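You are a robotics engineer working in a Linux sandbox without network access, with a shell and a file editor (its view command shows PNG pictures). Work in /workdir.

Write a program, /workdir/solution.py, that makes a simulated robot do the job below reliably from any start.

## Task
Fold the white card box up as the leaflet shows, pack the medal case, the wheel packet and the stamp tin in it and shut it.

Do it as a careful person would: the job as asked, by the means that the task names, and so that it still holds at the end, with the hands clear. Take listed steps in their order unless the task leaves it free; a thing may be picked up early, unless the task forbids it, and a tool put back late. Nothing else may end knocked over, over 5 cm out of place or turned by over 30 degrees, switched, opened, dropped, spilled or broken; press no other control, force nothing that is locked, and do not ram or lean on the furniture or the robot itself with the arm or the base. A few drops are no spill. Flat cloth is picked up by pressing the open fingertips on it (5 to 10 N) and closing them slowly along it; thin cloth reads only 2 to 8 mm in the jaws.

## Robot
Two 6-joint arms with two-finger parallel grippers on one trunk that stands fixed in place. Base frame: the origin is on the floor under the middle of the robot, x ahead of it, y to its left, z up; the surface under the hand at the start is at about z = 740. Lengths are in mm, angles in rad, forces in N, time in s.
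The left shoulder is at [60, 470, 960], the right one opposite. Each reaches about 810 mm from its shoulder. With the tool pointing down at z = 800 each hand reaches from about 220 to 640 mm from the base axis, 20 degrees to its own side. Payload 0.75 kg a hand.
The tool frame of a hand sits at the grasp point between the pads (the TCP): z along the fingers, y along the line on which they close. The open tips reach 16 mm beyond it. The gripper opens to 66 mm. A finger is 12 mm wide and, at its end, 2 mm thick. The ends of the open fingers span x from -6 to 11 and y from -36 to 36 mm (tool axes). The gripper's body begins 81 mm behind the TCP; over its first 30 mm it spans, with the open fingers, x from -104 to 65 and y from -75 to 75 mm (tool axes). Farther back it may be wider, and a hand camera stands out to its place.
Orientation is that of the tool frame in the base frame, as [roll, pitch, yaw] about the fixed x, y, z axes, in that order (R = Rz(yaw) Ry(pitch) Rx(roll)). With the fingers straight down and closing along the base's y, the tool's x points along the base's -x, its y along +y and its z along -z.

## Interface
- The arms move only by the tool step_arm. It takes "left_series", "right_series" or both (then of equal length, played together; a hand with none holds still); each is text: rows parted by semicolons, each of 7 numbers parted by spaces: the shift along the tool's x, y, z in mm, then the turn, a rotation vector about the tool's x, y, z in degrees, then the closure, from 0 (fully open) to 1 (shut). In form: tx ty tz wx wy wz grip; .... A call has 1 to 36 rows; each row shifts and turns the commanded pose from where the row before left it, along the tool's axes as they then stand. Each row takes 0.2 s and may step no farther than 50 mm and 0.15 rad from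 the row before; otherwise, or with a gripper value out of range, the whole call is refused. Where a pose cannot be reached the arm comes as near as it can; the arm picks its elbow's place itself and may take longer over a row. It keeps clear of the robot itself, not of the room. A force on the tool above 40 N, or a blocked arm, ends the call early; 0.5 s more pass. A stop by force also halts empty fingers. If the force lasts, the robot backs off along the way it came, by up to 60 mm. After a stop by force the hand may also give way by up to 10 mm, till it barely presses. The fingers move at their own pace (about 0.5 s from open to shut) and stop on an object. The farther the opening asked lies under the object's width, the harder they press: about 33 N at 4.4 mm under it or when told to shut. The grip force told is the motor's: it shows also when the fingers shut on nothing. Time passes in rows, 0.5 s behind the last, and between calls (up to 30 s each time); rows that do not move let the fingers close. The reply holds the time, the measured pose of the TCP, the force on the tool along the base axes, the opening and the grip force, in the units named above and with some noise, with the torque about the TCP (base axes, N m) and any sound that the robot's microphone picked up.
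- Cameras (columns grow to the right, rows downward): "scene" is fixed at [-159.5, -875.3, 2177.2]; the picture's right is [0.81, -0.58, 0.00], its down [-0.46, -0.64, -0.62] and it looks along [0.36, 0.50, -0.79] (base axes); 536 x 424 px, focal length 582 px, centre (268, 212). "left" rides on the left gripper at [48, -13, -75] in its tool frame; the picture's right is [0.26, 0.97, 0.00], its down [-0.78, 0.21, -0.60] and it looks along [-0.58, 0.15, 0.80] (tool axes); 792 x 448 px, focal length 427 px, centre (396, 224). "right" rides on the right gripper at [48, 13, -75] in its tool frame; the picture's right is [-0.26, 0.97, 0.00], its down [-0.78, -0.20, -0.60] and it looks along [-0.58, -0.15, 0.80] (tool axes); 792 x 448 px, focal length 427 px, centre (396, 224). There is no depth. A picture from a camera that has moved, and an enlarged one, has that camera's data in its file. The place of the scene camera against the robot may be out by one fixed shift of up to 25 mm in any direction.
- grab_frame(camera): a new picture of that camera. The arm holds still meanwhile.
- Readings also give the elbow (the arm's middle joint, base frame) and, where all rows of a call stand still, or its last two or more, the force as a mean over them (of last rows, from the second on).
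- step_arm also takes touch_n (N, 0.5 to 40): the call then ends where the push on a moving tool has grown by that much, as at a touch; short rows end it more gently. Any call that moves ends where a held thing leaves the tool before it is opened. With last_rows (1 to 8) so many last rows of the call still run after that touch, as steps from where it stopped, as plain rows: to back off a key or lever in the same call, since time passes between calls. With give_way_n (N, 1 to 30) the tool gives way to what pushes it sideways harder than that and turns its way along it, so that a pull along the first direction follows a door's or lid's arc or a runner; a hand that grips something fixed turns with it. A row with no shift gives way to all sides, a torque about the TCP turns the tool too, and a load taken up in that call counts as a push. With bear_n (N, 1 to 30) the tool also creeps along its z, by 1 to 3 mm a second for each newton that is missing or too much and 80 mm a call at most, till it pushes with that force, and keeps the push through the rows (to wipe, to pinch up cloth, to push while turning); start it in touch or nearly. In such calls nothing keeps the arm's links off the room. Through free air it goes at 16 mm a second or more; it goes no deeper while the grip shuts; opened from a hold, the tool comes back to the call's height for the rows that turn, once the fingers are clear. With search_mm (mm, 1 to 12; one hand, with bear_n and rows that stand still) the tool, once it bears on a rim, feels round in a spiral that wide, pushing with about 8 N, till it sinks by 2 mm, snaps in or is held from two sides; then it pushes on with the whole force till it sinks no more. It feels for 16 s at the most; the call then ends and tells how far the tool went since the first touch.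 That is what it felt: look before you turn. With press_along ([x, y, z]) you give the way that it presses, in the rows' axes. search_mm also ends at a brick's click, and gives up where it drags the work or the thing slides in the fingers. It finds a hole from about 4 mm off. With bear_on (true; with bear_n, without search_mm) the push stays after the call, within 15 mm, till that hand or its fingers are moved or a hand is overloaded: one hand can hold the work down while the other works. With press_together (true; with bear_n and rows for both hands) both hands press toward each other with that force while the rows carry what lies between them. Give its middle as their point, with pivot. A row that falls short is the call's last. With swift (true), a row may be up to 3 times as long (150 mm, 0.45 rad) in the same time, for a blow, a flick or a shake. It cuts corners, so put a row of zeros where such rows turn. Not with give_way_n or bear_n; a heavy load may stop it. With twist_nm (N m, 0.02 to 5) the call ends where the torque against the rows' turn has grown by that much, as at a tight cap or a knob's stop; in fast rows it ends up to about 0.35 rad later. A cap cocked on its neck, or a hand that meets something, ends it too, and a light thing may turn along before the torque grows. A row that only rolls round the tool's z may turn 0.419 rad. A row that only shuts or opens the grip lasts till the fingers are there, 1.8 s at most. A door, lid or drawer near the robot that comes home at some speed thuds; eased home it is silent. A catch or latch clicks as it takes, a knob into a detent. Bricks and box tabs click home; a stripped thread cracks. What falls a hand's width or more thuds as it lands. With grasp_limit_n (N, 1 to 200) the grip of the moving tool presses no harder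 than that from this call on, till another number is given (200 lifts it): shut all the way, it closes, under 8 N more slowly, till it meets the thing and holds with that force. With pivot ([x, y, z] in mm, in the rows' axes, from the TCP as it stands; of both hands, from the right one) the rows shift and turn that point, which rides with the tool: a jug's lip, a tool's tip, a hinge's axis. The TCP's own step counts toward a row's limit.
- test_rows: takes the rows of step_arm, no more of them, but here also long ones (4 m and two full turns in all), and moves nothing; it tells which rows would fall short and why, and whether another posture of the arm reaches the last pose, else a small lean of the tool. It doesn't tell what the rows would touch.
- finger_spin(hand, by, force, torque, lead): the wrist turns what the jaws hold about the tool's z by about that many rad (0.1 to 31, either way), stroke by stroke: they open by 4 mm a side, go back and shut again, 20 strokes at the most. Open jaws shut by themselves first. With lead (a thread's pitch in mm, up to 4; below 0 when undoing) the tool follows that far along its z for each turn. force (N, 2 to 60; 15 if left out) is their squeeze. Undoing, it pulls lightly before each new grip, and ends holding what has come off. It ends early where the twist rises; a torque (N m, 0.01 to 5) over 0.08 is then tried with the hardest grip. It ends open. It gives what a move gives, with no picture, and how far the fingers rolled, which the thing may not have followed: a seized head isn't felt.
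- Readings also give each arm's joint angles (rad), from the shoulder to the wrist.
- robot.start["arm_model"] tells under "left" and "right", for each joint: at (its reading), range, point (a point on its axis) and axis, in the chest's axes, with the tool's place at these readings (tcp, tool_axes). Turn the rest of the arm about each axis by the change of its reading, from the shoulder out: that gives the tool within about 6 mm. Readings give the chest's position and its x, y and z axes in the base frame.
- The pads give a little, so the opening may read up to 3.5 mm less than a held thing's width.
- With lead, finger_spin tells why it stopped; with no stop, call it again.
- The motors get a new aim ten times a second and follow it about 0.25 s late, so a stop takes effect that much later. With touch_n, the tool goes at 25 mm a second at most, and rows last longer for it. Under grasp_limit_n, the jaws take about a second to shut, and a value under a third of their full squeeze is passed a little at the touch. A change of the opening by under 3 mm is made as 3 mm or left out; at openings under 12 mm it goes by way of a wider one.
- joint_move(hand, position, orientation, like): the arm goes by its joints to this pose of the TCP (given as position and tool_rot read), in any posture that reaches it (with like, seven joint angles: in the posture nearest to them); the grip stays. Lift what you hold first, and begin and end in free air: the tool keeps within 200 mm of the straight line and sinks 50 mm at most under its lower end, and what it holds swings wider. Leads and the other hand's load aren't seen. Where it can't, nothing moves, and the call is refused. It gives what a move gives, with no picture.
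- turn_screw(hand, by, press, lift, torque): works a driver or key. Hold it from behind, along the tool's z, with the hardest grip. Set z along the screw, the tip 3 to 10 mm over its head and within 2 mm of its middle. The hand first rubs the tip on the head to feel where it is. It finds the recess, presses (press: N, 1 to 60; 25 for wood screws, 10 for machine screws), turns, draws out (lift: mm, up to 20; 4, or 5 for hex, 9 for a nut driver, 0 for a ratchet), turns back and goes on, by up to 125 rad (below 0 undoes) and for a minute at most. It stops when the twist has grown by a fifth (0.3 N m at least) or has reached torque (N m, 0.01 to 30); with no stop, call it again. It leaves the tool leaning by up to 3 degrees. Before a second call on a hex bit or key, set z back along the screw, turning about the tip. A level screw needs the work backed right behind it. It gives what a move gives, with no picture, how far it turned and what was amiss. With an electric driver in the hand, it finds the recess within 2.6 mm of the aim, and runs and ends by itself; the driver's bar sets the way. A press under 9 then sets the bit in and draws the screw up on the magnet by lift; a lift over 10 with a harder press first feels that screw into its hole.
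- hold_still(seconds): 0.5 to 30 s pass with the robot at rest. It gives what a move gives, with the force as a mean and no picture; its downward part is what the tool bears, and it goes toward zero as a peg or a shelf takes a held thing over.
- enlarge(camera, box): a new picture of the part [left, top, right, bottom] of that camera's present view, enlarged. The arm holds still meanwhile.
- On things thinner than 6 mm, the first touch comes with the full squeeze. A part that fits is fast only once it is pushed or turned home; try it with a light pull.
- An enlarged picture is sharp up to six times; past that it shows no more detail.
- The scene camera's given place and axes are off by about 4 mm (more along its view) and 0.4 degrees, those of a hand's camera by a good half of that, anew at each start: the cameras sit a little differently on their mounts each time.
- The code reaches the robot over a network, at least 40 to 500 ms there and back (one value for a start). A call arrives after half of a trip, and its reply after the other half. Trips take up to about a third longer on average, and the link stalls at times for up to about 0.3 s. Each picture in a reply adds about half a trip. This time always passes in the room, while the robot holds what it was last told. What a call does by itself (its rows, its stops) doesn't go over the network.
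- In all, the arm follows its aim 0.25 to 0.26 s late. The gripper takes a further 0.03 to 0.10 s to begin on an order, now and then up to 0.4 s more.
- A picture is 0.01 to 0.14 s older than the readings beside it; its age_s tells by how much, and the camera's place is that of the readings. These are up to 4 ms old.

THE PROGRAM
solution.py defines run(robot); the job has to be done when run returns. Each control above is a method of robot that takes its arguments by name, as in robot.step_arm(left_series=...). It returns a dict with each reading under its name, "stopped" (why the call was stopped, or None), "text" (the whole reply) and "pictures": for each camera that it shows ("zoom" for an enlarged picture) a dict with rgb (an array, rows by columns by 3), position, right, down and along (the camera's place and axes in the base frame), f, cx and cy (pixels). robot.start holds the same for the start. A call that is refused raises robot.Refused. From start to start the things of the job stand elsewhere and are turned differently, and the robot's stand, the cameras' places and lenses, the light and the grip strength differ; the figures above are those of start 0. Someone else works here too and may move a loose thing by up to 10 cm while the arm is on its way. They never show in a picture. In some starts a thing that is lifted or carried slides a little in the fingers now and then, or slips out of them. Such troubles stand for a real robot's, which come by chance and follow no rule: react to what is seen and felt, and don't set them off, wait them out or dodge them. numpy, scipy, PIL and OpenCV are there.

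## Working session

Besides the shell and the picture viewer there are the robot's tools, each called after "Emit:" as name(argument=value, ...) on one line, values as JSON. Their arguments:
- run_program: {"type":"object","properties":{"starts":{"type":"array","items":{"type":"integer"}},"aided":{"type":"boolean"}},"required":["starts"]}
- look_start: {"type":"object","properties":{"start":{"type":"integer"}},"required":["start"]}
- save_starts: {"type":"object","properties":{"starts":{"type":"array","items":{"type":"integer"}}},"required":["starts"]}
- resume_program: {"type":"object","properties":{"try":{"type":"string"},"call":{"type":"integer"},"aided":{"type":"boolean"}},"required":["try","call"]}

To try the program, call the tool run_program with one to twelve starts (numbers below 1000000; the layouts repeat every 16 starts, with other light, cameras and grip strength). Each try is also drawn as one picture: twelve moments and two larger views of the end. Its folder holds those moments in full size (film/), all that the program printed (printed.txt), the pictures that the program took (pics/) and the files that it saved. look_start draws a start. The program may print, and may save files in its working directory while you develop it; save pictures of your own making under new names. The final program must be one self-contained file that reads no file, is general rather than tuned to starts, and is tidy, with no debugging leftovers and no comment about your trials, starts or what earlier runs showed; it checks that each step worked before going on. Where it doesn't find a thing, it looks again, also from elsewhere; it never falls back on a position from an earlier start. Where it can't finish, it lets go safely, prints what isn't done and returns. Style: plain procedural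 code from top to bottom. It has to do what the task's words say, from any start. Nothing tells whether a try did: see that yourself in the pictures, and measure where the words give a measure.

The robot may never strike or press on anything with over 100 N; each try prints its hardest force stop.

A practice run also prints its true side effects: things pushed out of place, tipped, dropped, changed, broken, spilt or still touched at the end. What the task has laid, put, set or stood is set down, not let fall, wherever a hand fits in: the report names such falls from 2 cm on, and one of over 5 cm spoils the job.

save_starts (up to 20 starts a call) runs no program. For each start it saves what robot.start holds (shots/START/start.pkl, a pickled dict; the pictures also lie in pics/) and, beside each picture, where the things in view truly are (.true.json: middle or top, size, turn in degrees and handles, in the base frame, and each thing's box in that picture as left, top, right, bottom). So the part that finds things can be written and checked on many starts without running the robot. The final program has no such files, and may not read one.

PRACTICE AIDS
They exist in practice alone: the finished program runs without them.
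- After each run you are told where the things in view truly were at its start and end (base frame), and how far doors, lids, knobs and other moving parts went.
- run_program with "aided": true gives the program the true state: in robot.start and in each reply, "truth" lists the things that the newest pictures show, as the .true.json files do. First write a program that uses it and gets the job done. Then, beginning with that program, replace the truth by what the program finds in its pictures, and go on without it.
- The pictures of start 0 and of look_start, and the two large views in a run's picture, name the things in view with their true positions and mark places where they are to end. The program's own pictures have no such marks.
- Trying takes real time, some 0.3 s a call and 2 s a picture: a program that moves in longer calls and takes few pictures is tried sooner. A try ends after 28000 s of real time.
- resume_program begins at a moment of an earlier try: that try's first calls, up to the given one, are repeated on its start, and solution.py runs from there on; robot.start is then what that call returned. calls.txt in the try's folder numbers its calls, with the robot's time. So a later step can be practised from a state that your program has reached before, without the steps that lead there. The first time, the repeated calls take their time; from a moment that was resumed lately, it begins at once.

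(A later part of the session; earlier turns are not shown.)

Emit:
run_program(starts=[17,19,20,21,23,26,28,31,30,40], aided=true)

```text
start 17: the program ran to its end; ended at 2514 s after 709 calls; force stops 1, the hardest at 40 N; side effects: none; picture: runs/082_start17/film.png
truly, at the start (base frame, mm): white card box middle [512.0, 189.0, 741.0], turned 9.0 degrees; medal case middle [432.0, -158.0, 750.0], turned -52.0 degrees; white card box inside top [512.0, 191.0, 743.0], turned 9.0 degrees; wheel packet middle [333.0, 485.0, 750.0], turned 73.0 degrees; stamp tin middle [598.0, -265.0, 749.0], turned -85.0 degrees; white card box left side middle [403.0, 172.0, 741.0], turned to 0.0 degrees (shut 90.0, open 0.0); white card box left back ear middle [387.0, 276.0, 741.0], turned to 0.0 degrees (shut 90.0, open 0.0); white card box left front ear middle [420.0, 66.0, 741.0], turned to -0.0 degrees (shut 90.0, open 0.0); white card box back wall middle [496.0, 294.0, 741.0], turned to -0.0 degrees (shut 90.0, open 0.0); white card box left lid wing middle [381.0, 381.0, 741.0], turned to 0.0 degrees (shut 90.0, open 0.0); white card box front wall middle [529.0, 85.0, 741.0], turned to -0.0 degrees (shut 90.0, open 0.0); white card box lid middle [480.0, 393.0, 741.0], turned to 0.0 degrees (shut 90.0, open 0.0); white card box wall top middle [533.0, 58.0, 741.0], turned to -0.0 degrees (shut 90.0, open 0.0); white card box inner wall middle [537.0, 31.0, 741.0], turned to 0.0 degrees (shut 90.0, open 0.0); white card box right side middle [622.0, 207.0, 741.0], turned to 0.0 degrees (shut 90.0, open 0.0); white card box right back ear middle [605.0, 310.0, 741.0], turned to 0.0 degrees (shut 90.0, open 0.0)
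truly, at the end (base frame, mm): white card box middle [409.0, -20.0, 741.0], turned 2.0 degrees; medal case middle [450.0, -39.0, 753.0], turned -88.0 degrees; white card box inside top [409.0, -18.0, 743.0], turned 2.0 degrees; wheel packet middle [385.0, 17.0, 753.0], turned 3.0 degrees; white card box wall top middle [412.0, -98.0, 790.0], turned to 82.3 degrees (shut 90.0, open 0.0); white card box left front ear middle [355.0, -100.0, 766.0], turned to 89.6 degrees (shut 90.0, open 0.0); white card box front wall middle [412.0, -101.0, 766.0], turned to 89.5 degrees (shut 90.0, open 0.0); white card box inner wall middle [412.0, -94.0, 767.0], turned to 96.8 degrees (shut 90.0, open 0.0); white card box lid flap middle [412.0, -90.0, 763.0], turned to 84.7 degrees (shut 90.0, open 0.0); white card box right front ear middle [470.0, -96.0, 766.0], turned to 89.6 degrees (shut 90.0, open 0.0)
truly, parts that move: white card box left side turns from 90 (shut) to 0 (open) degrees: 0 at the start, 0 to 92 on the way, 89.6 at the end; white card box left back ear turns from 90 (shut) to 0 (open) degrees: 0 at the start, -6.2 to 159.2 on the way, 89.4 at the end; white card box left front ear turns from 90 (shut) to 0 (open) degrees: -0 at the start, -2.9 to 158 on the way, 89.6 at the end; white card box back wall turns from 90 (shut) to 0 (open) degrees: -0 at the start, -3.3 to 90.7 on the way, 87.5 at the end; white card box left lid wing turns from 90 (shut) to 0 (open) degrees: 0 at the start, 0 to 151.5 on the way, 90.1 at the end; white card box front wall turns from 90 (shut) to 0 (open) degrees: -0 at the start, -5.7 to 92 on the way, 89.5 at the end; white card box lid turns from 90 (shut) to 0 (open) degrees: 0 at the start, 0 to 94.9 on the way, 94.9 at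 the end; white card box wall top turns from 90 (shut) to 0 (open) degrees: -0 at the start, -2.3 to 112.9 on the way, 82.3 at the end

start 19: the program ran to its end; ended at 2753 s after 775 calls; force stops 0; side effects: none; picture: runs/082_start19/film.png
truly, at the start (base frame, mm): white card box middle [440.0, -101.0, 741.0], turned -5.0 degrees; medal case middle [295.0, -313.0, 750.0], turned 61.0 degrees; white card box inside top [440.0, -99.0, 743.0], turned -5.0 degrees; wheel packet middle [620.0, 256.0, 750.0], turned -31.0 degrees; stamp tin middle [438.0, -396.0, 749.0], turned 29.0 degrees; white card box left back ear middle [338.0, 13.0, 741.0], turned to 0.0 degrees (shut 90.0, open 0.0); white card box left lid wing middle [357.0, 116.0, 741.0], turned to 0.0 degrees (shut 90.0, open 0.0); white card box back wall middle [448.0, 5.0, 741.0], turned to -0.0 degrees (shut 90.0, open 0.0); white card box inner wall middle [427.0, -260.0, 741.0], turned to 0.0 degrees (shut 90.0, open 0.0); white card box wall top middle [429.0, -234.0, 741.0], turned to -0.0 degrees (shut 90.0, open 0.0); white card box lid middle [457.0, 105.0, 741.0], turned to 0.0 degrees (shut 90.0, open 0.0); white card box front wall middle [431.0, -206.0, 741.0], turned to -0.0 degrees (shut 90.0, open 0.0); white card box left front ear middle [321.0, -199.0, 741.0], turned to -0.0 degrees (shut 90.0, open 0.0); white card box left side middle [329.0, -92.0, 741.0], turned to 0.0 degrees (shut 90.0, open 0.0); white card box lid flap middle [464.0, 200.0, 741.0], turned to 0.0 degrees (shut 90.0, open 0.0); white card box right front ear middle [541.0, -217.0, 741.0], turned to -0.0 degrees (shut 90.0, open 0.0)
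truly, at the end (base frame, mm): white card box middle [409.0, -54.0, 741.0], turned 0.0 degrees; medal case middle [451.0, -73.0, 753.0], turned 92.0 degrees; white card box inside top [409.0, -52.0, 743.0], turned 0.0 degrees; wheel packet middle [388.0, -12.0, 753.0], turned 0.0 degrees; white card box wall top middle [410.0, -132.0, 790.0], turned to 80.9 degrees (shut 90.0, open 0.0); white card box left front ear middle [352.0, -132.0, 766.0], turned to 89.6 degrees (shut 90.0, open 0.0); white card box front wall middle [410.0, -135.0, 766.0], turned to 89.5 degrees (shut 90.0, open 0.0); white card box inner wall middle [410.0, -128.0, 767.0], turned to 98.1 degrees (shut 90.0, open 0.0); white card box lid flap middle [410.0, -124.0, 763.0], turned to 84.8 degrees (shut 90.0, open 0.0); white card box right front ear middle [467.0, -132.0, 766.0], turned to 89.6 degrees (shut 90.0, open 0.0)
truly, parts that move: white card box left back ear turns from 90 (shut) to 0 (open) degrees: 0 at the start, -5.7 to 161.7 on the way, 89.4 at the end; white card box left lid wing turns from 90 (shut) to 0 (open) degrees: 0 at the start, 0 to 155.8 on the way, 92.6 at the end; white card box back wall turns from 90 (shut) to 0 (open) degrees: -0 at the start, -3.9 to 90.7 on the way, 87.5 at the end; white card box inner wall turns from 90 (shut) to 0 (open) degrees: 0 at the start, -2 to 118.9 on the way, 98.1 at the end; white card box wall top turns from 90 (shut) to 0 (open) degrees: -0 at the start, -2.5 to 111.7 on the way, 80.9 at the end; white card box lid turns from 90 (shut) to 0 (open) degrees: 0 at the start, 0 to 94.9 on the way, 94.9 at the end; white card box front wall turns from 90 (shut) to 0 (open) degrees: -0 at the start, -6 to 91.8 on the way, 89.5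 at the end; white card box left front ear turns from 90 (shut) to 0 (open) degrees: -0 at the start, -3.2 to 159.5 on the way, 89.6 at the end

start 20: the program ran to its end; ended at 835 s after 368 calls; force stops 4, the hardest at 44 N; side effects: none; picture: runs/082_start20/film.png
truly, at the start (base frame, mm): white card box middle [408.0, 31.0, 741.0], turned 29.0 degrees; medal case middle [399.0, -229.0, 750.0], turned -80.0 degrees; white card box inside top [407.0, 32.0, 743.0], turned 29.0 degrees; wheel packet middle [389.0, 464.0, 750.0], turned -15.0 degrees; stamp tin middle [528.0, -261.0, 749.0], turned 75.0 degrees; white card box left front ear middle [363.0, -117.0, 741.0], turned to -0.0 degrees (shut 90.0, open 0.0); white card box left side middle [311.0, -23.0, 741.0], turned to 0.0 degrees (shut 90.0, open 0.0); white card box front wall middle [459.0, -62.0, 741.0], turned to -0.0 degrees (shut 90.0, open 0.0); white card box wall top middle [472.0, -86.0, 741.0], turned to -0.0 degrees (shut 90.0, open 0.0); white card box inner wall middle [485.0, -110.0, 741.0], turned to 0.0 degrees (shut 90.0, open 0.0); white card box back wall middle [357.0, 123.0, 741.0], turned to -0.0 degrees (shut 90.0, open 0.0); white card box left back ear middle [260.0, 69.0, 741.0], turned to 0.0 degrees (shut 90.0, open 0.0); white card box lid middle [308.0, 211.0, 741.0], turned to -0.0 degrees (shut 90.0, open 0.0); white card box left lid wing middle [219.0, 165.0, 741.0], turned to 0.0 degrees (shut 90.0, open 0.0); white card box right back ear middle [454.0, 176.0, 741.0], turned to 0.0 degrees (shut 90.0, open 0.0); white card box right lid wing middle [395.0, 262.0, 741.0], turned to 0.0 degrees (shut 90.0, open 0.0)
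truly, at the end (base frame, mm): white card box middle [464.0, -19.0, 742.0], turned 14.0 degrees; medal case middle [402.0, -435.0, 750.0], turned -89.0 degrees; white card box inside top [463.0, -17.0, 743.0], turned 14.0 degrees; wheel packet middle [389.0, 464.0, 750.0], turned -15.0 degrees; stamp tin middle [560.0, -393.0, 749.0], turned 3.0 degrees; white card box lid flap middle [391.0, 275.0, 742.0], turned to 0.0 degrees (shut 90.0, open 0.0); white card box lid middle [414.0, 181.0, 742.0], turned to -0.0 degrees (shut 90.0, open 0.0); white card box left lid wing middle [316.0, 160.0, 742.0], turned to -0.0 degrees (shut 90.0, open 0.0); white card box left front ear middle [382.0, -150.0, 742.0], turned to 0.0 degrees (shut 90.0, open 0.0); white card box right lid wing middle [511.0, 208.0, 742.0], turned to 0.0 degrees (shut 90.0, open 0.0); white card box inner wall middle [502.0, -174.0, 742.0], turned to 0.0 degrees (shut 90.0, open 0.0); white card box wall top middle [496.0, -148.0, 742.0], turned to 0.0 degrees (shut 90.0, open 0.0); white card box front wall middle [489.0, -122.0, 742.0], turned to -0.0 degrees (shut 90.0, open 0.0)
truly, parts that move: white card box left front ear turns from 90 (shut) to 0 (open) degrees: -0 at the start, -0 to -0 on the way, 0 at the end; white card box left side turns from 90 (shut) to 0 (open) degrees: 0 at the start, 0 to 0 on the way, -0 at the end; white card box front wall turns from 90 (shut) to 0 (open) degrees: -0 at the start, -0 to -0 on the way, -0 at the end; white card box wall top turns from 90 (shut) to 0 (open) degrees: -0 at the start, -0 to -0 on the way, 0 at the end; white card box inner wall turns from 90 (shut) to 0 (open) degrees: 0 at the start, 0 to 0 on the way, 0 at the end; white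 card box back wall turns from 90 (shut) to 0 (open) degrees: -0 at the start, -0 to -0 on the way, 0 at the end; white card box left back ear turns from 90 (shut) to 0 (open) degrees: 0 at the start, 0 to 0 on the way, 0 at the end; white card box lid turns from 90 (shut) to 0 (open) degrees: -0 at the start, -0 to -0 on the way, -0 at the end

start 21: the program ran to its end; ended at 452 s after 226 calls; force stops 4, the hardest at 40 N; side effects: none; picture: runs/082_start21/film.png
truly, at the start (base frame, mm): white card box middle [413.0, 124.0, 741.0], turned 34.0 degrees; medal case middle [284.0, -183.0, 750.0], turned -1.0 degrees; white card box inside top [412.0, 125.0, 743.0], turned 34.0 degrees; wheel packet middle [446.0, 453.0, 750.0], turned 131.0 degrees; stamp tin middle [378.0, -250.0, 749.0], turned -82.0 degrees; white card box left back ear middle [263.0, 149.0, 741.0], turned to 0.0 degrees (shut 90.0, open 0.0); white card box back wall middle [354.0, 212.0, 741.0], turned to -0.0 degrees (shut 90.0, open 0.0); white card box left side middle [322.0, 62.0, 741.0], turned to 0.0 degrees (shut 90.0, open 0.0); white card box left lid wing middle [213.0, 241.0, 741.0], turned to 0.0 degrees (shut 90.0, open 0.0); white card box lid middle [298.0, 295.0, 741.0], turned to 0.0 degrees (shut 90.0, open 0.0); white card box left front ear middle [382.0, -27.0, 741.0], turned to -0.0 degrees (shut 90.0, open 0.0); white card box right back ear middle [446.0, 273.0, 741.0], turned to 0.0 degrees (shut 90.0, open 0.0); white card box right lid wing middle [380.0, 354.0, 741.0], turned to 0.0 degrees (shut 90.0, open 0.0); white card box right side middle [505.0, 186.0, 741.0], turned to 0.0 degrees (shut 90.0, open 0.0); white card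 box lid flap middle [244.0, 374.0, 741.0], turned to 0.0 degrees (shut 90.0, open 0.0); white card box front wall middle [473.0, 36.0, 741.0], turned to -0.0 degrees (shut 90.0, open 0.0)
truly, at the end (base frame, mm): white card box middle [420.0, 108.0, 742.0], turned 35.0 degrees; medal case middle [497.0, -444.0, 750.0], turned -1.0 degrees; white card box inside top [419.0, 110.0, 743.0], turned 35.0 degrees; wheel packet middle [446.0, 453.0, 750.0], turned 131.0 degrees; stamp tin middle [378.0, -443.0, 749.0], turned -180.0 degrees; white card box right lid wing middle [381.0, 337.0, 742.0], turned to 0.0 degrees (shut 90.0, open 0.0); white card box lid flap middle [245.0, 355.0, 741.0], turned to -0.0 degrees (shut 90.0, open 0.0); white card box lid middle [300.0, 277.0, 742.0], turned to 0.0 degrees (shut 90.0, open 0.0); white card box right back ear middle [449.0, 258.0, 742.0], turned to 0.0 degrees (shut 90.0, open 0.0); white card box left lid wing middle [217.0, 221.0, 742.0], turned to 0.0 degrees (shut 90.0, open 0.0); white card box back wall middle [358.0, 195.0, 742.0], turned to -0.0 degrees (shut 90.0, open 0.0); white card box left back ear middle [269.0, 130.0, 742.0], turned to 0.0 degrees (shut 90.0, open 0.0); white card box right side middle [510.0, 172.0, 742.0], turned to -0.0 degrees (shut 90.0, open 0.0)
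truly, parts that move: white card box left back ear turns from 90 (shut) to 0 (open) degrees: 0 at the start, 0 to 0 on the way, 0 at the end; white card box back wall turns from 90 (shut) to 0 (open) degrees: -0 at the start, -0 to -0 on the way, -0 at the end; white card box left side turns from 90 (shut) to 0 (open) degrees: 0 at the start, 0 to 0 on the way, -0 at the end; white card box left lid wing turns from 90 (shut) to 0 (open) degrees: 0 at the start, 0 to 0 on the way, 0 at the end; white card box lid turns from 90 (shut) to 0 (open) degrees: 0 at the start, 0 to 0 on the way, 0 at the end; white card box left front ear turns from 90 (shut) to 0 (open) degrees: -0 at the start, -0 to -0 on the way, 0 at the end; white card box right back ear turns from 90 (shut) to 0 (open) degrees: 0 at the start, 0 to 0 on the way, 0 at the end; white card box right lid wing turns from 90 (shut) to 0 (open) degrees: 0 at the start, 0 to 0 on the way, 0 at the end

start 23: the program ran to its end; ended at 2076 s after 572 calls; force stops 0; side effects: none; picture: runs/082_start23/film.png
truly, at the start (base frame, mm): white card box middle [413.0, -3.0, 741.0], turned -165.0 degrees; medal case middle [308.0, -363.0, 750.0], turned -111.0 degrees; white card box inside top [413.0, -5.0, 743.0], turned -165.0 degrees; wheel packet middle [431.0, 272.0, 750.0], turned -121.0 degrees; stamp tin middle [405.0, -373.0, 749.0], turned -21.0 degrees; white card box right side middle [306.0, -31.0, 741.0], turned to 0.0 degrees (shut 90.0, open 0.0); white card box front wall middle [386.0, 99.0, 741.0], turned to -0.0 degrees (shut 90.0, open 0.0); white card box right front ear middle [279.0, 73.0, 741.0], turned to -0.0 degrees (shut 90.0, open 0.0); white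 card box wall top middle [379.0, 126.0, 741.0], turned to -0.0 degrees (shut 90.0, open 0.0); white card box inner wall middle [372.0, 152.0, 741.0], turned to 0.0 degrees (shut 90.0, open 0.0); white card box back wall middle [440.0, -105.0, 741.0], turned to -0.0 degrees (shut 90.0, open 0.0); white card box left side middle [520.0, 26.0, 741.0], turned to 0.0 degrees (shut 90.0, open 0.0); white card box left front ear middle [492.0, 129.0, 741.0], turned to -0.0 degrees (shut 90.0, open 0.0); white card box left back ear middle [547.0, -76.0, 741.0], turned to 0.0 degrees (shut 90.0, open 0.0); white card box right lid wing middle [370.0, -231.0, 741.0], turned to 0.0 degrees (shut 90.0, open 0.0); white card box lid middle [466.0, -202.0, 741.0], turned to 0.0 degrees (shut 90.0, open 0.0)
truly, at the end (base frame, mm): white card box middle [416.0, 10.0, 741.0], turned -157.0 degrees; medal case middle [474.0, 5.0, 753.0], turned -68.0 degrees; white card box inside top [417.0, 9.0, 743.0], turned -157.0 degrees; wheel packet middle [383.0, 32.0, 753.0], turned -156.0 degrees; stamp tin middle [400.0, -37.0, 752.0], turned 24.0 degrees; white card box wall top middle [386.0, 83.0, 790.0], turned to 80.4 degrees (shut 90.0, open 0.0); white card box left front ear middle [439.0, 105.0, 766.0], turned to 89.6 degrees (shut 90.0, open 0.0); white card box front wall middle [384.0, 86.0, 766.0], turned to 89.5 degrees (shut 90.0, open 0.0); white card box inner wall middle [387.0, 79.0, 767.0], turned to 98.6 degrees (shut 90.0, open 0.0); white card box lid flap middle [389.0, 75.0, 763.0], turned to 84.8 degrees (shut 90.0, open 0.0); white card box right back ear middle [391.0, -85.0, 766.0], turned to 89.7 degrees (shut 90.0, open 0.0)
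truly, parts that move: white card box right side turns from 90 (shut) to 0 (open) degrees: 0 at the start, 0 to 138.1 on the way, 89.7 at the end; white card box front wall turns from 90 (shut) to 0 (open) degrees: -0 at the start, -7.4 to 91.2 on the way, 89.5 at the end; white card box right front ear turns from 90 (shut) to 0 (open) degrees: -0 at the start, -1.6 to 157.2 on the way, 89.6 at the end; white card box wall top turns from 90 (shut) to 0 (open) degrees: -0 at the start, -3.3 to 112.6 on the way, 80.4 at the end; white card box inner wall turns from 90 (shut) to 0 (open) degrees: 0 at the start, -2.7 to 118.7 on the way, 98.6 at the end; white card box back wall turns from 90 (shut) to 0 (open) degrees: -0 at the start, -4.9 to 90.5 on the way, 87.5 at the end; white card box left side turns from 90 (shut) to 0 (open) degrees: 0 at the start, 0 to 92 on the way, 89.7 at the end; white card box left front ear turns from 90 (shut) to 0 (open) degrees: -0 at the start, -2.9 to 155.2 on the way, 89.6 at the end

start 26: the program ran to its end; ended at 2334 s after 659 calls; force stops 0; side effects: none; picture: runs/082_start26/film.png
truly, at the start (base frame, mm): white card box middle [337.0, -177.0, 741.0], turned 9.0 degrees; medal case middle [289.0, -449.0, 750.0], turned 124.0 degrees; white card box inside top [337.0, -175.0, 743.0], turned 9.0 degrees; wheel packet middle [391.0, 255.0, 750.0], turned -37.0 degrees; stamp tin middle [468.0, -453.0, 749.0], turned 127.0 degrees; white card box lid middle [304.0, 27.0, 741.0], turned to 0.0 degrees (shut 90.0, open 0.0); white card box back wall middle [320.0, -73.0, 741.0], turned to -0.0 degrees (shut 90.0, open 0.0); white card box left lid wing middle [205.0, 14.0, 741.0], turned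 to 0.0 degrees (shut 90.0, open 0.0); white card box left back ear middle [211.0, -91.0, 741.0], turned to 0.0 degrees (shut 90.0, open 0.0); white card box right lid wing middle [403.0, 46.0, 741.0], turned to 0.0 degrees (shut 90.0, open 0.0); white card box lid flap middle [289.0, 121.0, 741.0], turned to 0.0 degrees (shut 90.0, open 0.0); white card box right back ear middle [429.0, -55.0, 741.0], turned to 0.0 degrees (shut 90.0, open 0.0); white card box left side middle [228.0, -195.0, 741.0], turned to 0.0 degrees (shut 90.0, open 0.0); white card box inner wall middle [363.0, -335.0, 741.0], turned to 0.0 degrees (shut 90.0, open 0.0); white card box right side middle [447.0, -159.0, 741.0], turned to 0.0 degrees (shut 90.0, open 0.0); white card box wall top middle [359.0, -308.0, 741.0], turned to -0.0 degrees (shut 90.0, open 0.0)
truly, at the end (base frame, mm): white card box middle [361.0, -29.0, 741.0], turned 1.0 degrees; medal case middle [407.0, -50.0, 753.0], turned -92.0 degrees; white card box inside top [361.0, -27.0, 743.0], turned 1.0 degrees; wheel packet middle [338.0, 3.0, 753.0], turned 1.0 degrees; white card box wall top middle [363.0, -107.0, 790.0], turned to 82.0 degrees (shut 90.0, open 0.0); white card box front wall middle [363.0, -111.0, 766.0], turned to 89.5 degrees (shut 90.0, open 0.0); white card box left front ear middle [305.0, -108.0, 766.0], turned to 89.6 degrees (shut 90.0, open 0.0); white card box inner wall middle [363.0, -104.0, 767.0], turned to 97.1 degrees (shut 90.0, open 0.0); white card box lid flap middle [362.0, -99.0, 763.0], turned to 84.8 degrees (shut 90.0, open 0.0); white card box right front ear middle [420.0, -106.0, 766.0], turned to 89.6 degrees (shut 90.0, open 0.0)
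truly, parts that move: white card box lid turns from 90 (shut) to 0 (open) degrees: 0 at the start, 0 to 94.9 on the way, 94.9 at the end; white card box back wall turns from 90 (shut) to 0 (open) degrees: -0 at the start, -4.6 to 90.7 on the way, 87.5 at the end; white card box left lid wing turns from 90 (shut) to 0 (open) degrees: 0 at the start, -0.2 to 156.6 on the way, 93.2 at the end; white card box left back ear turns from 90 (shut) to 0 (open) degrees: 0 at the start, -4.8 to 161 on the way, 89.5 at the end; white card box right lid wing turns from 90 (shut) to 0 (open) degrees: 0 at the start, 0 to 159.6 on the way, 94.9 at the end; white card box lid flap turns from 90 (shut) to 0 (open) degrees: 0 at the start, -1.1 to 120.1 on the way, 84.8 at the end; white card box right back ear turns from 90 (shut) to 0 (open) degrees: 0 at the start, -5.4 to 157.8 on the way, 89.5 at the end; white card box left side turns from 90 (shut) to 0 (open) degrees: 0 at the start, 0 to 137.8 on the way, 89.6 at the end

start 28: the program ran to its end; ended at 2302 s after 659 calls; force stops 0; side effects: none; picture: runs/082_start28/film.png
truly, at the start (base frame, mm): white card box middle [360.0, -125.0, 741.0], turned 0.0 degrees; medal case middle [279.0, -531.0, 750.0], turned 83.0 degrees; white card box inside top [360.0, -124.0, 743.0], turned 0.0 degrees; wheel packet middle [421.0, 268.0, 750.0], turned -180.0 degrees; stamp tin middle [290.0, -427.0, 749.0], turned 32.0 degrees; white card box left back ear middle [249.0, -21.0, 741.0], turned to 0.0 degrees (shut 90.0, open 0.0); white card box back wall middle [360.0, -20.0, 741.0], turned to -0.0 degrees (shut 90.0, open 0.0); white card box left side middle [250.0, -126.0, 741.0], turned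 to 0.0 degrees (shut 90.0, open 0.0); white card box left lid wing middle [259.0, 83.0, 741.0], turned to 0.0 degrees (shut 90.0, open 0.0); white card box lid middle [359.0, 81.0, 741.0], turned to 0.0 degrees (shut 90.0, open 0.0); white card box right back ear middle [470.0, -20.0, 741.0], turned to 0.0 degrees (shut 90.0, open 0.0); white card box right side middle [471.0, -125.0, 741.0], turned to 0.0 degrees (shut 90.0, open 0.0); white card box front wall middle [361.0, -231.0, 741.0], turned to -0.0 degrees (shut 90.0, open 0.0); white card box right lid wing middle [460.0, 85.0, 741.0], turned to 0.0 degrees (shut 90.0, open 0.0); white card box lid flap middle [359.0, 177.0, 741.0], turned to 0.0 degrees (shut 90.0, open 0.0); white card box wall top middle [361.0, -259.0, 741.0], turned to -0.0 degrees (shut 90.0, open 0.0)
truly, at the end (base frame, mm): white card box middle [357.0, 44.0, 741.0], turned -11.0 degrees; white card box inside top [357.0, 46.0, 743.0], turned -11.0 degrees; wheel packet middle [343.0, 91.0, 753.0], turned 169.0 degrees; stamp tin middle [322.0, 25.0, 752.0], turned -10.0 degrees; white card box left back ear middle [313.0, 132.0, 766.0], turned to 89.6 degrees (shut 90.0, open 0.0); white card box back wall middle [372.0, 125.0, 766.0], turned to 87.6 degrees (shut 90.0, open 0.0); white card box right back ear middle [430.0, 110.0, 766.0], turned to 89.6 degrees (shut 90.0, open 0.0)
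truly, parts that move: white card box left back ear turns from 90 (shut) to 0 (open) degrees: 0 at the start, -5.7 to 160 on the way, 89.6 at the end; white card box back wall turns from 90 (shut) to 0 (open) degrees: -0 at the start, -4.2 to 90.7 on the way, 87.6 at the end; white card box left side turns from 90 (shut) to 0 (open) degrees: 0 at the start, 0 to 92 on the way, 89.7 at the end; white card box left lid wing turns from 90 (shut) to 0 (open) degrees: 0 at the start, 0 to 157.2 on the way, 93.7 at the end; white card box lid turns from 90 (shut) to 0 (open) degrees: 0 at the start, 0 to 94.9 on the way, 94.9 at the end; white card box right back ear turns from 90 (shut) to 0 (open) degrees: 0 at the start, -5.4 to 156.6 on the way, 89.6 at the end; white card box right side turns from 90 (shut) to 0 (open) degrees: 0 at the start, 0 to 138.2 on the way, 89.7 at the end; white card box front wall turns from 90 (shut) to 0 (open) degrees: -0 at the start, -7.3 to 91.6 on the way, 89.5 at the end

start 31: the program ran to its end; ended at 2295 s after 686 calls; force stops 1, the hardest at 40 N; side effects: none; picture: runs/082_start31/film.png
truly, at the start (base frame, mm): white card box middle [417.0, 15.0, 741.0], turned 21.0 degrees; medal case middle [570.0, -329.0, 750.0], turned -107.0 degrees; white card box inside top [416.0, 17.0, 743.0], turned 21.0 degrees; wheel packet middle [283.0, 394.0, 750.0], turned -119.0 degrees; stamp tin middle [459.0, -278.0, 749.0], turned -36.0 degrees; white card box left front ear middle [353.0, -125.0, 741.0], turned to -0.0 degrees (shut 90.0, open 0.0); white card box inner wall middle [475.0, -134.0, 741.0], turned to 0.0 degrees (shut 90.0, open 0.0); white card box wall top middle [465.0, -109.0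, 741.0], turned to -0.0 degrees (shut 90.0, open 0.0); white card box front wall middle [455.0, -83.0, 741.0], turned to -0.0 degrees (shut 90.0, open 0.0); white card box left back ear middle [276.0, 73.0, 741.0], turned to 0.0 degrees (shut 90.0, open 0.0); white card box left side middle [314.0, -25.0, 741.0], turned to 0.0 degrees (shut 90.0, open 0.0); white card box left lid wing middle [248.0, 174.0, 741.0], turned to 0.0 degrees (shut 90.0, open 0.0); white card box right front ear middle [559.0, -45.0, 741.0], turned to -0.0 degrees (shut 90.0, open 0.0); white card box back wall middle [379.0, 114.0, 741.0], turned to -0.0 degrees (shut 90.0, open 0.0); white card box lid middle [342.0, 207.0, 741.0], turned to 0.0 degrees (shut 90.0, open 0.0); white card box lid flap middle [308.0, 297.0, 741.0], turned to 0.0 degrees (shut 90.0, open 0.0)
truly, at the end (base frame, mm): white card box middle [408.0, -15.0, 741.0], turned 2.0 degrees; white card box inside top [407.0, -14.0, 743.0], turned 2.0 degrees; wheel packet middle [384.0, 34.0, 753.0], turned -178.0 degrees; white card box wall top middle [410.0, -94.0, 790.0], turned to 82.7 degrees (shut 90.0, open 0.0); white card box left front ear middle [353.0, -96.0, 766.0], turned to 89.6 degrees (shut 90.0, open 0.0); white card box front wall middle [411.0, -97.0, 766.0], turned to 89.4 degrees (shut 90.0, open 0.0); white card box inner wall middle [410.0, -90.0, 767.0], turned to 96.4 degrees (shut 90.0, open 0.0); white card box lid flap middle [410.0, -85.0, 763.0], turned to 84.7 degrees (shut 90.0, open 0.0); white card box right front ear middle [468.0, -92.0, 766.0], turned to 89.6 degrees (shut 90.0, open 0.0)
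truly, parts that move: white card box left front ear turns from 90 (shut) to 0 (open) degrees: -0 at the start, -1.4 to 156.3 on the way, 89.6 at the end; white card box inner wall turns from 90 (shut) to 0 (open) degrees: 0 at the start, -1.8 to 109.9 on the way, 96.4 at the end; white card box wall top turns from 90 (shut) to 0 (open) degrees: -0 at the start, -2.2 to 114.7 on the way, 82.7 at the end; white card box front wall turns from 90 (shut) to 0 (open) degrees: -0 at the start, -5.7 to 91.7 on the way, 89.4 at the end; white card box left back ear turns from 90 (shut) to 0 (open) degrees: 0 at the start, -5.2 to 158.8 on the way, 89.5 at the end; white card box left side turns from 90 (shut) to 0 (open) degrees: 0 at the start, 0 to 92 on the way, 89.6 at the end; white card box left lid wing turns from 90 (shut) to 0 (open) degrees: 0 at the start, 0 to 156.3 on the way, 92.9 at the end; white card box right front ear turns from 90 (shut) to 0 (open) degrees: -0 at the start, -1.8 to 155.5 on the way, 89.6 at the end

start 30: the program ran to its end; ended at 2316 s after 686 calls; force stops 0; side effects: none; picture: runs/082_start30/film.png
truly, at the start (base frame, mm): white card box middle [439.0, -120.0, 741.0], turned 22.0 degrees; medal case middle [420.0, -405.0, 750.0], turned 86.0 degrees; white card box inside top [438.0, -118.0, 743.0], turned 22.0 degrees; wheel packet middle [534.0, 377.0, 750.0], turned -125.0 degrees; stamp tin middle [279.0, -345.0, 749.0], turned -63.0 degrees; white card box lid middle [361.0, 71.0, 741.0], turned to 0.0 degrees (shut 90.0, open 0.0); white card box left lid wing middle [267.0, 36.0, 741.0], turned to 0.0 degrees (shut 90.0, open 0.0); white card box back wall middle [399.0, -22.0, 741.0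], turned to -0.0 degrees (shut 90.0, open 0.0); white card box lid flap middle [325.0, 160.0, 741.0], turned to 0.0 degrees (shut 90.0, open 0.0); white card box left front ear middle [377.0, -261.0, 741.0], turned to -0.0 degrees (shut 90.0, open 0.0); white card box right lid wing middle [453.0, 112.0, 741.0], turned to 0.0 degrees (shut 90.0, open 0.0); white card box inner wall middle [499.0, -268.0, 741.0], turned to 0.0 degrees (shut 90.0, open 0.0); white card box wall top middle [489.0, -243.0, 741.0], turned to -0.0 degrees (shut 90.0, open 0.0); white card box left back ear middle [297.0, -64.0, 741.0], turned to 0.0 degrees (shut 90.0, open 0.0); white card box front wall middle [479.0, -218.0, 741.0], turned to -0.0 degrees (shut 90.0, open 0.0); white card box right back ear middle [502.0, 19.0, 741.0], turned to 0.0 degrees (shut 90.0, open 0.0)
truly, at the end (base frame, mm): white card box middle [410.0, -17.0, 741.0], turned 1.0 degrees; white card box inside top [410.0, -15.0, 743.0], turned 1.0 degrees; white card box wall top middle [412.0, -95.0, 790.0], turned to 82.5 degrees (shut 90.0, open 0.0); white card box left front ear middle [355.0, -96.0, 766.0], turned to 89.6 degrees (shut 90.0, open 0.0); white card box front wall middle [412.0, -99.0, 766.0], turned to 89.5 degrees (shut 90.0, open 0.0); white card box inner wall middle [412.0, -91.0, 767.0], turned to 96.6 degrees (shut 90.0, open 0.0); white card box lid flap middle [412.0, -87.0, 763.0], turned to 84.8 degrees (shut 90.0, open 0.0)
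truly, parts that move: white card box lid turns from 90 (shut) to 0 (open) degrees: 0 at the start, 0 to 94.9 on the way, 94.9 at the end; white card box left lid wing turns from 90 (shut) to 0 (open) degrees: 0 at the start, 0 to 155.3 on the way, 92.5 at the end; white card box back wall turns from 90 (shut) to 0 (open) degrees: -0 at the start, -3.9 to 90.7 on the way, 87.5 at the end; white card box lid flap turns from 90 (shut) to 0 (open) degrees: 0 at the start, -0.3 to 111.4 on the way, 84.8 at the end; white card box left front ear turns from 90 (shut) to 0 (open) degrees: -0 at the start, -1.8 to 158.3 on the way, 89.6 at the end; white card box right lid wing turns from 90 (shut) to 0 (open) degrees: 0 at the start, 0 to 157.4 on the way, 93.6 at the end; white card box inner wall turns from 90 (shut) to 0 (open) degrees: 0 at the start, -1.7 to 107.2 on the way, 96.6 at the end; white card box wall top turns from 90 (shut) to 0 (open) degrees: -0 at the start, -2.2 to 111.3 on the way, 82.5 at the end

start 40: the program ran to its end; ended at 2069 s after 606 calls; force stops 0; side effects: none; picture: runs/082_start40/film.png
truly, at the start (base frame, mm): white card box middle [486.0, 73.0, 741.0], turned -24.0 degrees; medal case middle [356.0, -184.0, 750.0], turned 7.0 degrees; white card box inside top [487.0, 75.0, 743.0], turned -24.0 degrees; wheel packet middle [602.0, 519.0, 750.0], turned -13.0 degrees; stamp tin middle [310.0, -88.0, 749.0], turned 178.0 degrees; white card box left back ear middle [427.0, 214.0, 741.0], turned to 0.0 degrees (shut 90.0, open 0.0); white card box left lid wing middle [478.0, 305.0, 741.0], turned to 0.0 degrees (shut 90.0, open 0.0); white card box back wall middle [529.0, 170.0, 741.0], turned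 to -0.0 degrees (shut 90.0, open 0.0); white card box left side middle [385.0, 118.0, 741.0], turned to 0.0 degrees (shut 90.0, open 0.0); white card box inner wall middle [422.0, -73.0, 741.0], turned to 0.0 degrees (shut 90.0, open 0.0); white card box lid middle [569.0, 262.0, 741.0], turned to 0.0 degrees (shut 90.0, open 0.0); white card box left front ear middle [342.0, 19.0, 741.0], turned to -0.0 degrees (shut 90.0, open 0.0); white card box wall top middle [433.0, -49.0, 741.0], turned to -0.0 degrees (shut 90.0, open 0.0); white card box front wall middle [444.0, -24.0, 741.0], turned to -0.0 degrees (shut 90.0, open 0.0); white card box lid flap middle [608.0, 350.0, 741.0], turned to 0.0 degrees (shut 90.0, open 0.0); white card box right front ear middle [544.0, -69.0, 741.0], turned to -0.0 degrees (shut 90.0, open 0.0)
truly, at the end (base frame, mm): white card box middle [375.0, 13.0, 741.0], turned -10.0 degrees; medal case middle [412.0, -14.0, 753.0], turned -8.0 degrees; white card box inside top [375.0, 15.0, 743.0], turned -10.0 degrees; white card box left back ear middle [330.0, 101.0, 766.0], turned to 89.6 degrees (shut 90.0, open 0.0); white card box back wall middle [389.0, 95.0, 766.0], turned to 87.5 degrees (shut 90.0, open 0.0); white card box wall top middle [362.0, -64.0, 790.0], turned to 82.2 degrees (shut 90.0, open 0.0); white card box front wall middle [361.0, -67.0, 766.0], turned to 89.5 degrees (shut 90.0, open 0.0)
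truly, parts that move: white card box left back ear turns from 90 (shut) to 0 (open) degrees: 0 at the start, -5 to 161.7 on the way, 89.6 at the end; white card box left lid wing turns from 90 (shut) to 0 (open) degrees: 0 at the start, 0 to 155.4 on the way, 92.6 at the end; white card box back wall turns from 90 (shut) to 0 (open) degrees: -0 at the start, -5.8 to 90.7 on the way, 87.5 at the end; white card box left side turns from 90 (shut) to 0 (open) degrees: 0 at the start, 0 to 92 on the way, 89.7 at the end; white card box inner wall turns from 90 (shut) to 0 (open) degrees: 0 at the start, -2.6 to 111.4 on the way, 96.9 at the end; white card box lid turns from 90 (shut) to 0 (open) degrees: 0 at the start, 0 to 94.9 on the way, 94.9 at the end; white card box left front ear turns from 90 (shut) to 0 (open) degrees: -0 at the start, -1.5 to 157.8 on the way, 89.6 at the end; white card box wall top turns from 90 (shut) to 0 (open) degrees: -0 at the start, -3.2 to 111.9 on the way, 82.2 at the end
```

```bash
cd /workdir/tool; W=1100 ./br.sh 082 20 21 | sed 's/Trying to lift the lid off the table: row [0-9]* ([a-z]* hand): F 4. N//g'; cd ../runs; awk '/^#2 /,/^#3 /' 082_start21/log.txt | cut -c1-100 | grep -v Trying | head -24; echo; awk '/^#2 /,/^#3 /' 082_start20/log.txt | cut -c1-100 | grep -v Trying | grep -B5 -A1 '!stop' | head -40
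```

```text
=== 20
 (medal case off [127. 270. -34.])
#1 clear_way t=206 (medal case off [125. 268. -42.])Trying to put the medal case aside: the left hand cannot reach [517. 38. 784.]. > x=410 y=26 yaw=28 (medal case off [128. 268. -44.])Trying to put the medal case aside: the fingers do not hold the medal case. > 
#2 lift the lid off the table t=434 (medal case off [ 4. 1. -2.])Trying to put the medal case aside: the medal case is out of reach. > !stop t=609 row 13 (left hand): F 40 N [cinf from inf] > !stop t=648 row 19 (left hand): F 40 N [cinf from inf] > x=417 y=6 !stop t=699 row 24 (left hand): F 40 N [cinf from inf] > x=431 y=-38 > > x=466 y=-24 yaw=13 !stop t=805 row 11 (left hand): F 44 N [c14 from inf] > Stopped: could not lift the lid off the table. Not done: folding the box, packing the goods, shutting the box.end t=835 real 749

=== 21
 (stamp tin off [4. 1. 2.]) (medal case off [ 2. -3. 8.])
#1 clear_way t=233 
#2 lift the lid off the table t=297 !stop t=309 row 17 (left hand): F 40 N [cinf from inf] > x=416 y=115 yaw=35 !stop t=353 row 11 (left hand): F 40 N [cinf from inf] > !stop t=386 row 14 (left hand): F 40 N [cinf from inf] > !stop t=418 row 16 (left hand): F 40 N [cinf from inf] > y=109Stopped: could not lift the lid off the table. Not done: folding the box, packing the goods, shutting the box.end t=451 real 405

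#2 lift the lid off the table t=297 
    300 r[-391 -430 254] e[2 -1 3] 65.9 |
    302 l[36 350 81] e[2 -1 0] 0.0 |
    305 l[36 350 13] e[0 -2 0] 0.0 |
   !stop t=309 stopped in row 17 (left hand): the force on the tool passed its limit at 40 N (the re
    309 l[47 320 2] e[0 0 0] 0.0 | dx=-2 dy=-9
 [cinf from inf, 2 plans 9s]
    310 l[47 320 2] e[-3 -1 0] 21.3 | dy=-11
    312 l[51 309 34] e[4 -4 4] 22.0 |
    315 l[56 298 82] e[2 -2 4] 22.0 |
    317 l[-35 265 274] e[0 2 3] 65.9 |
    321 r[-116 -164 198] e[1 0 5] 65.9 |
  > x=416 y=115 yaw=35
    346 r[-393 -415 254] e[0 0 1] 65.9 | dx=1 dy=-1
    348 l[36 350 81] e[2 -3 2] 0.0 |
    351 l[36 350 13] e[2 -2 1] 0.0 |
   !stop t=353 stopped in row 11 (left hand): the force on the tool passed its limit at 40 N (the re
    353 l[36 350 2] e[0 0 0] 0.0 |
 [cinf from inf, 2 plans 20s]
    354 l[36 350 2] e[-3 -1 0] 21.1 |
    356 l[40 339 34] e[3 -3 3] 22.0 |
    359 l[44 328 81] e[1 -2 4] 22.0 |
    361 l[-35 265 274] e[-3 3 3] 65.9 |
    366 r[-116 -164 198] e[1 1 7] 65.9 |

    595 r[-230 -405 6] e[0 1 0] 59.5 |
    598 r[-230 -405 81] e[1 2 0] 59.5 |
    601 r[-296 -382 254] e[2 2 1] 65.5 |
    603 l[36 350 81] e[5 -4 5] 0.0 |
    606 l[36 350 13] e[5 -5 3] 0.0 |
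   !stop t=609 stopped in row 13 (left hand): the force on the tool passed its limit at 40 N (the re
    609 l[39 337 0] e[0 0 0] 0.0 |
--
    624 r[-28 -169 225] e[1 0 6] 65.5 |
  > 
    638 r[-297 -381 254] e[0 1 2] 65.5 |
    640 l[36 350 81] e[0 -1 2] 0.0 |
    643 l[36 350 13] e[1 -2 1] 0.0 |
   !stop t=648 stopped in row 19 (left hand): the force on the tool passed its limit at 40 N (the re
    648 l[50 310 1] e[0 0 0] 0.0 | dx=-4 dy=-21
--
    662 r[-28 -170 226] e[0 -1 5] 65.5 |
  > x=417 y=6
    688 r[-291 -362 254] e[1 0 1] 65.5 | dx=-0 dy=-1
    691 l[36 350 81] e[0 -2 2] 0.0 |
    693 l[36 350 13] e[1 -1 1] 0.0 |
   !stop t=699 stopped in row 24 (left hand): the force on the tool passed its limit at 40 N (the re
    699 l[58 285 1] e[0 0 0] 0.0 | dx=-8 dy=-43 dyaw=-3
--
    772 r[14 -171 225] e[-1 0 0] 65.5 |
  > x=466 y=-24 yaw=13
    797 r[-229 -384 254] e[0 1 1] 65.5 | dx=-0 dyaw=0
    799 l[45 340 82] e[1 -1 3] 0.0 |
    802 l[45 340 14] e[3 -1 3] 0.0 |
   !stop t=805 stopped in row 11 (left hand): the force on the tool passed its limit at 44 N (the re
    805 l[44 339 1] e[0 0 0] 0.0 |
```

```bash
cd /workdir/runs; grep -l "def drag\|def slide" */solution.py | awk -F/ '{print $1}' | tr '\n' ' '; cd ../tool; cat > /tmp/n.py <<'EOF'
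from diag import *
import lib
class Got(Exception): pass
def park(*a): pass
def travel(hand,pose):
    import sys
    L=sys._getframe(1).f_locals; o=L['option']; p=L['pose'](o,0,0); q=inverse(hand,*p[:2]); C=compliance(hand,q); w=box_frame(state['box'])[0]@o[0][1]
    print(hand,'spot',o[0][0],'way',o[0][1],'dist',o[0][2],'z',o[1][:,2],'tip',tips(p).round(),'ratio %.2f zz %.2f tt %.2f'%(C[2]@w/C[2,2],C[2,2],w@C@w)); raise Got
lib.park,lib.travel,lib.clear_way=park,travel,lambda g:None
for r in ('082_start21','082_start20','082_start17','082_start31','082_start40','077_start4'):
    state.update(pickle.load(open('/workdir/runs/%s/state_2.pkl'%r,'rb')))
    if r=='082_start20': state['goods']['medal case']=vec(400,-430,740,0)
    try: pry_lid(0)
    except Got: pass
    except Exception as e: print(r,'no nudge')
EOF
./py /tmp/n.py; for s in 17 31; do awk '/^#2 /,/^#3 /' ../runs/082_start$s/log.txt | cut -c1-100 | grep -v Trying | head -8; done
```

```text
034_start15 035_start15 036_start15 037_start15 038_start15 039_start15 040_start15 041_start15 042_start15 043_start15 044_start15 045_start15 046_start15 047_start15 048_start15 049_start15 050_start15 051_start15 052_start15 053_start15 054_start15 055_start15 056_start15 057_start15 058_start15 059_start0 059_start1 059_start3 059_start5 059_start9 060_start9 061_start15 062_start15 063_start15 064_start15 065_start15 066_start15 067_start15 068_start15 069_start15 070_start15 071_start15 072_start0 073_start0 074_start0 left spot [ 45. 323.   0.] way [ 0.31 -0.95  0.  ] dist 160 z [-0.11  0.33 -0.94] tip [246. 434. 741.] ratio 0.01 zz 0.21 tt 1.71
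left spot [ 45. 323.   0.] way [ 0.31 -0.95  0.  ] dist 120 z [-0.11  0.33 -0.94] tip [278. 351. 741.] ratio 0.36 zz 0.33 tt 1.69
left spot [ 45. 323.   0.] way [-0.31 -0.95  0.  ] dist 160 z [-0.05 -0.17 -0.98] tip [515. 537. 740.] ratio -0.20 zz 1.00 tt 3.26
left spot [ 45. 323.   0.] way [ 0.31 -0.95  0.  ] dist 80 z [-0.11  0.33 -0.94] tip [331. 350. 741.] ratio 0.42 zz 0.44 tt 1.73
left spot [-45. 323.   0.] way [-0.31 -0.95  0.  ] dist 160 z [ 0.03  0.08 -1.  ] tip [605. 408. 741.] ratio -0.37 zz 1.45 tt 3.51
left spot [ 45. 323.   0.] way [ 0.31 -0.95  0.  ] dist 120 z [-0.11  0.33 -0.94] tip [278. 351. 741.] ratio 0.36 zz 0.33 tt 1.69
#2 lift the lid off the table t=294 
    297 r[-272 -604 254] e[2 1 4] 65.5 |
    301 l[52 346 80] e[-1 -3 3] 0.0 |
    304 l[52 346 12] e[-1 -1 2] 0.0 |
    314 l[-4 171 0] e[-5 -4 -1] 0.0 | dx=-13 dy=-164 dyaw=-2
    317 l[1 188 80] e[-1 0 -1] 0.0 |
    324 l[-31 304 250] e[-2 4 0] 66.0 | dx=11 dy=-10 dyaw=-7
    327 r[-104 -135 224] e[1 2 4] 65.5 |
#2 lift the lid off the table t=205 
    208 r[-243 -400 254] e[3 1 2] 65.5 |
    211 l[36 350 81] e[1 0 0] 0.0 |
    214 l[36 350 13] e[0 0 1] 0.0 |
    220 l[69 251 1] e[3 12 0] 0.0 F31 | dx=-11 dy=-57 dyaw=-5
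    223 l[65 260 81] e[0 -1 -1] 0.0 | dx=-13 dy=-64
    225 l[-31 304 250] e[1 -1 -1] 65.8 | dx=-0 dy=5 dyaw=1
    230 r[14 -171 224] e[-1 2 2] 65.5 |
```

```bash
cd /workdir/runs; awk '/^def (drag|slide)/,/^$/' 059_start1/solution.py | head -30; grep -h -i "drag" 034_start15/printed.txt 059_start*/printed.txt 03[5-9]_start15/printed.txt | head -8 | cut -c1-220; ls ../*.md ../*.txt 2>/dev/null
```

```text
def slide(goal, spots):
    """Press on the card with one hand and slide it to the place goal."""
    start, card = state['box'], standing(state['folds'])
    way = np.r_[(goal - start)[:2], wrap(goal[2] - start[2])]
    plans = [(*choose(hand, hold_options(spots), lambda grip: [
        (hold_pose(grip, 70), card), (hold_pose(grip), card), (carried(hold_pose(grip), start + way / 2), []),
        (carried(hold_pose(grip), goal), []), (carried(hold_pose(grip, 70), goal), [])]), hand) for hand in HANDS]
    cost, grip, _, hand = min(plans, key=lambda plan: plan[0])
    print('slide', hand, cost, grip[0], grip[1][:, 2])
    go(hand, hold_pose(grip, 90))
    move(hand, hold_pose(grip, 10))
    trim(hand)
    move(hand, hold_pose(grip), hold_pose(grip, CARD, -9 * UP), step=3)
    (p0, R0), pressed = pose_now(hand), hold_pose(grip, CARD, -9 * UP)
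    drag = 4 * np.r_[way[:2], 0] / max(10, np.linalg.norm(way[:2]))
    move(hand, *[carried(pressed, start + way * s, drag) for s in np.linspace(0.1, 1, 10)], step=6)
    p1, R1 = pose_now(hand)
    turn = rot_vector(R1 @ R0.T)[2]
    tips0, tips1 = p0 + TIP * R0[:, 2], p1 + TIP * R1[:, 2]
    state['box'] = np.r_[(tips1 + rot_z(turn) @ (box_frame(start)[1] - tips0))[:2], wrap(start[2] + turn)]
    move(hand, hold_pose(grip, CARD, -4 * UP), hold_pose(grip), hold_pose(grip, 90))
```

```bash
cd /workdir; grep -l "^slide" runs/*/printed.txt | head; for f in $(grep -l "^slide" runs/*/printed.txt | head -3); do grep -A3 -B1 "^slide" $f | cut -c1-200 | head -8; done
```

```text
runs/034_start15/printed.txt
slide left 1.1493587711277309 [0. 0. 0.] [ 0.21 -0.37 -0.91]
[409.29  -7.28] 1.318518694233346
  (side-~67)  (side+~74)  box [412.  -4.] 17 back ear+=-11 back ear-=-10 front ear+=-11 front ear-=-10 side+=85 side-=80
saved a 460.7
```

```bash
cd /workdir && rm -rf src_082 && cp -r src src_082 && cd tool && cat > /tmp/e7.py <<'EOF'
from ed import *
fn('shoved'); fn('digs_in')
fn('''
def slide_box(goal):
    """Press on the flat blank and slide it over the table to the place goal; it keeps its yaw."""
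    end = vec(*goal[:2], state['box'][2])
    options = [(0.02 * abs(y - 40) + 0.04 * tilt, ((0, y), axes(lean(tilt, level(heading)), level(heading + 90)), 56.0))
               for y in (-40, 40, 180) for tilt in (10, 25) for heading in range(0, 360, 30)]

    def steps(hold):
        return [(carried(hold_pose(hold, height), box), []) for box in (state['box'], end) for height in (CARD, 110)]

    _, hand, hold, _ = cheapest(plan_pair(each, options, steps, ()) for each in HANDS)
    if hold is None:
        raise Trouble('the blank is out of reach')
    park(other_hand(hand))
    press(hand, hold, 8)
    way = np.append((end - state['box'])[:2], 0)
    drawing = (*state['hold'][:3], 4 * way / max(10, np.linalg.norm(way)) - 8 * UP)
    state['hold'] = carried(state['hold'], end)
    move(hand, drawing, carried(drawing, end), state['hold'], step=5)
    state['box'] = end
    unpress()
''',after='nudge_box')
fn('nudge_box')
fn('''
def shift_box(goal):
    """Bring the box to the place goal."""
    clear_way(goal)
    if can_carry():
        carry_box(goal)
    else:
        slide_box(goal)
    look()
''')
fn('''
def work_places(turning=True):
    """Places for the box, turned anew or as it is, the handiest first."""
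    way = state['way']
    turns = np.radians(np.arange(-24, 25, 12)) if turning else [wrap(state['box'][2] - np.arccos(way))]
    places = sorted(((x, y, turn) for x in range(335, 490 if turning else 540, 25) for y in range(-155, 95, 35)
                     for turn in turns), key=lambda each: np.linalg.norm((each - vec(410, -50, 0)) * [1, 0.5, 150]))
    places = [vec(x, way * y, wrap(turn + np.arccos(way))) for x, y, turn in places]
    return [place for place in places if room_for(place)] or [state['box']]
''')
sub("enumerate(work_places()[:120])","enumerate(work_places(can_carry())[:120])")
EOF
./py /tmp/e7.py; ./mk.py stop=4; ./dr.sh 1 4 5 8 15 10
```

```text
=== layout 1#1**#2* x=410 y=-50 yaw=8 [c2 from inf]#3 yaw=0haltend real 1calls 76 pics 15
=== layout 4#1**#2 x=385 y=-85 yaw=28 [c5 from inf]#3 x=410 y=-50 yaw=0haltend real 1calls 62 pics 12
=== layout 5#1**#2 x=385 y=-85 yaw=34 [c5 from inf]#3 x=410 y=-50 yaw=0haltend real 1calls 63 pics 12
=== layout 8#1**#2* x=410 y=-120 yaw=-24 [c6 from inf]#3 y=-50 yaw=0haltend real 1calls 77 pics 15
=== layout 15#1**#2* x=435 y=-50 yaw=20 [c5 from 44]#3 x=410 yaw=0haltend real 8calls 75 pics 15
=== layout 10#1*#2 [c3] x=335 y=-175 yaw=9#3 x=385 y=-15 yaw=-12haltend real 1calls 40 pics 7
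```

```bash
cd /workdir/tool; cat > /tmp/m.py <<'EOF'
from vis import *
d=pickle.load(open('/workdir/runs/082_start20/survey.pkl','rb')); state.update({k:d[k] for k in('errors','box','goods','leaflet')})
vs=[unslim(v) for v in d['views']]
for v in vs[-4:]+vs[:1]: print(v['name'],find_good(v,'medal case'))
row=[]
for v in (vs[-4],vs[-3]):
    im=v['raw'].copy(); m=coloured(v,*COLOURS['medal case']); c,_=cv2.findContours(m,0,1); cv2.drawContours(im,c,-1,(255,0,255),1); row.append(im)
out(np.hstack(row))
EOF
./py /tmp/m.py
```

```text
right (None, 0.0)
right (array([ 408.23, -233.1 ,  740.  ,    1.77]), np.float64(0.501314307172362))
left (None, 0.0)
left (None, 0.0)
scene (array([ 396.5 , -229.73,  740.  ,    0.13]), np.float64(0.6265060240963856))
```

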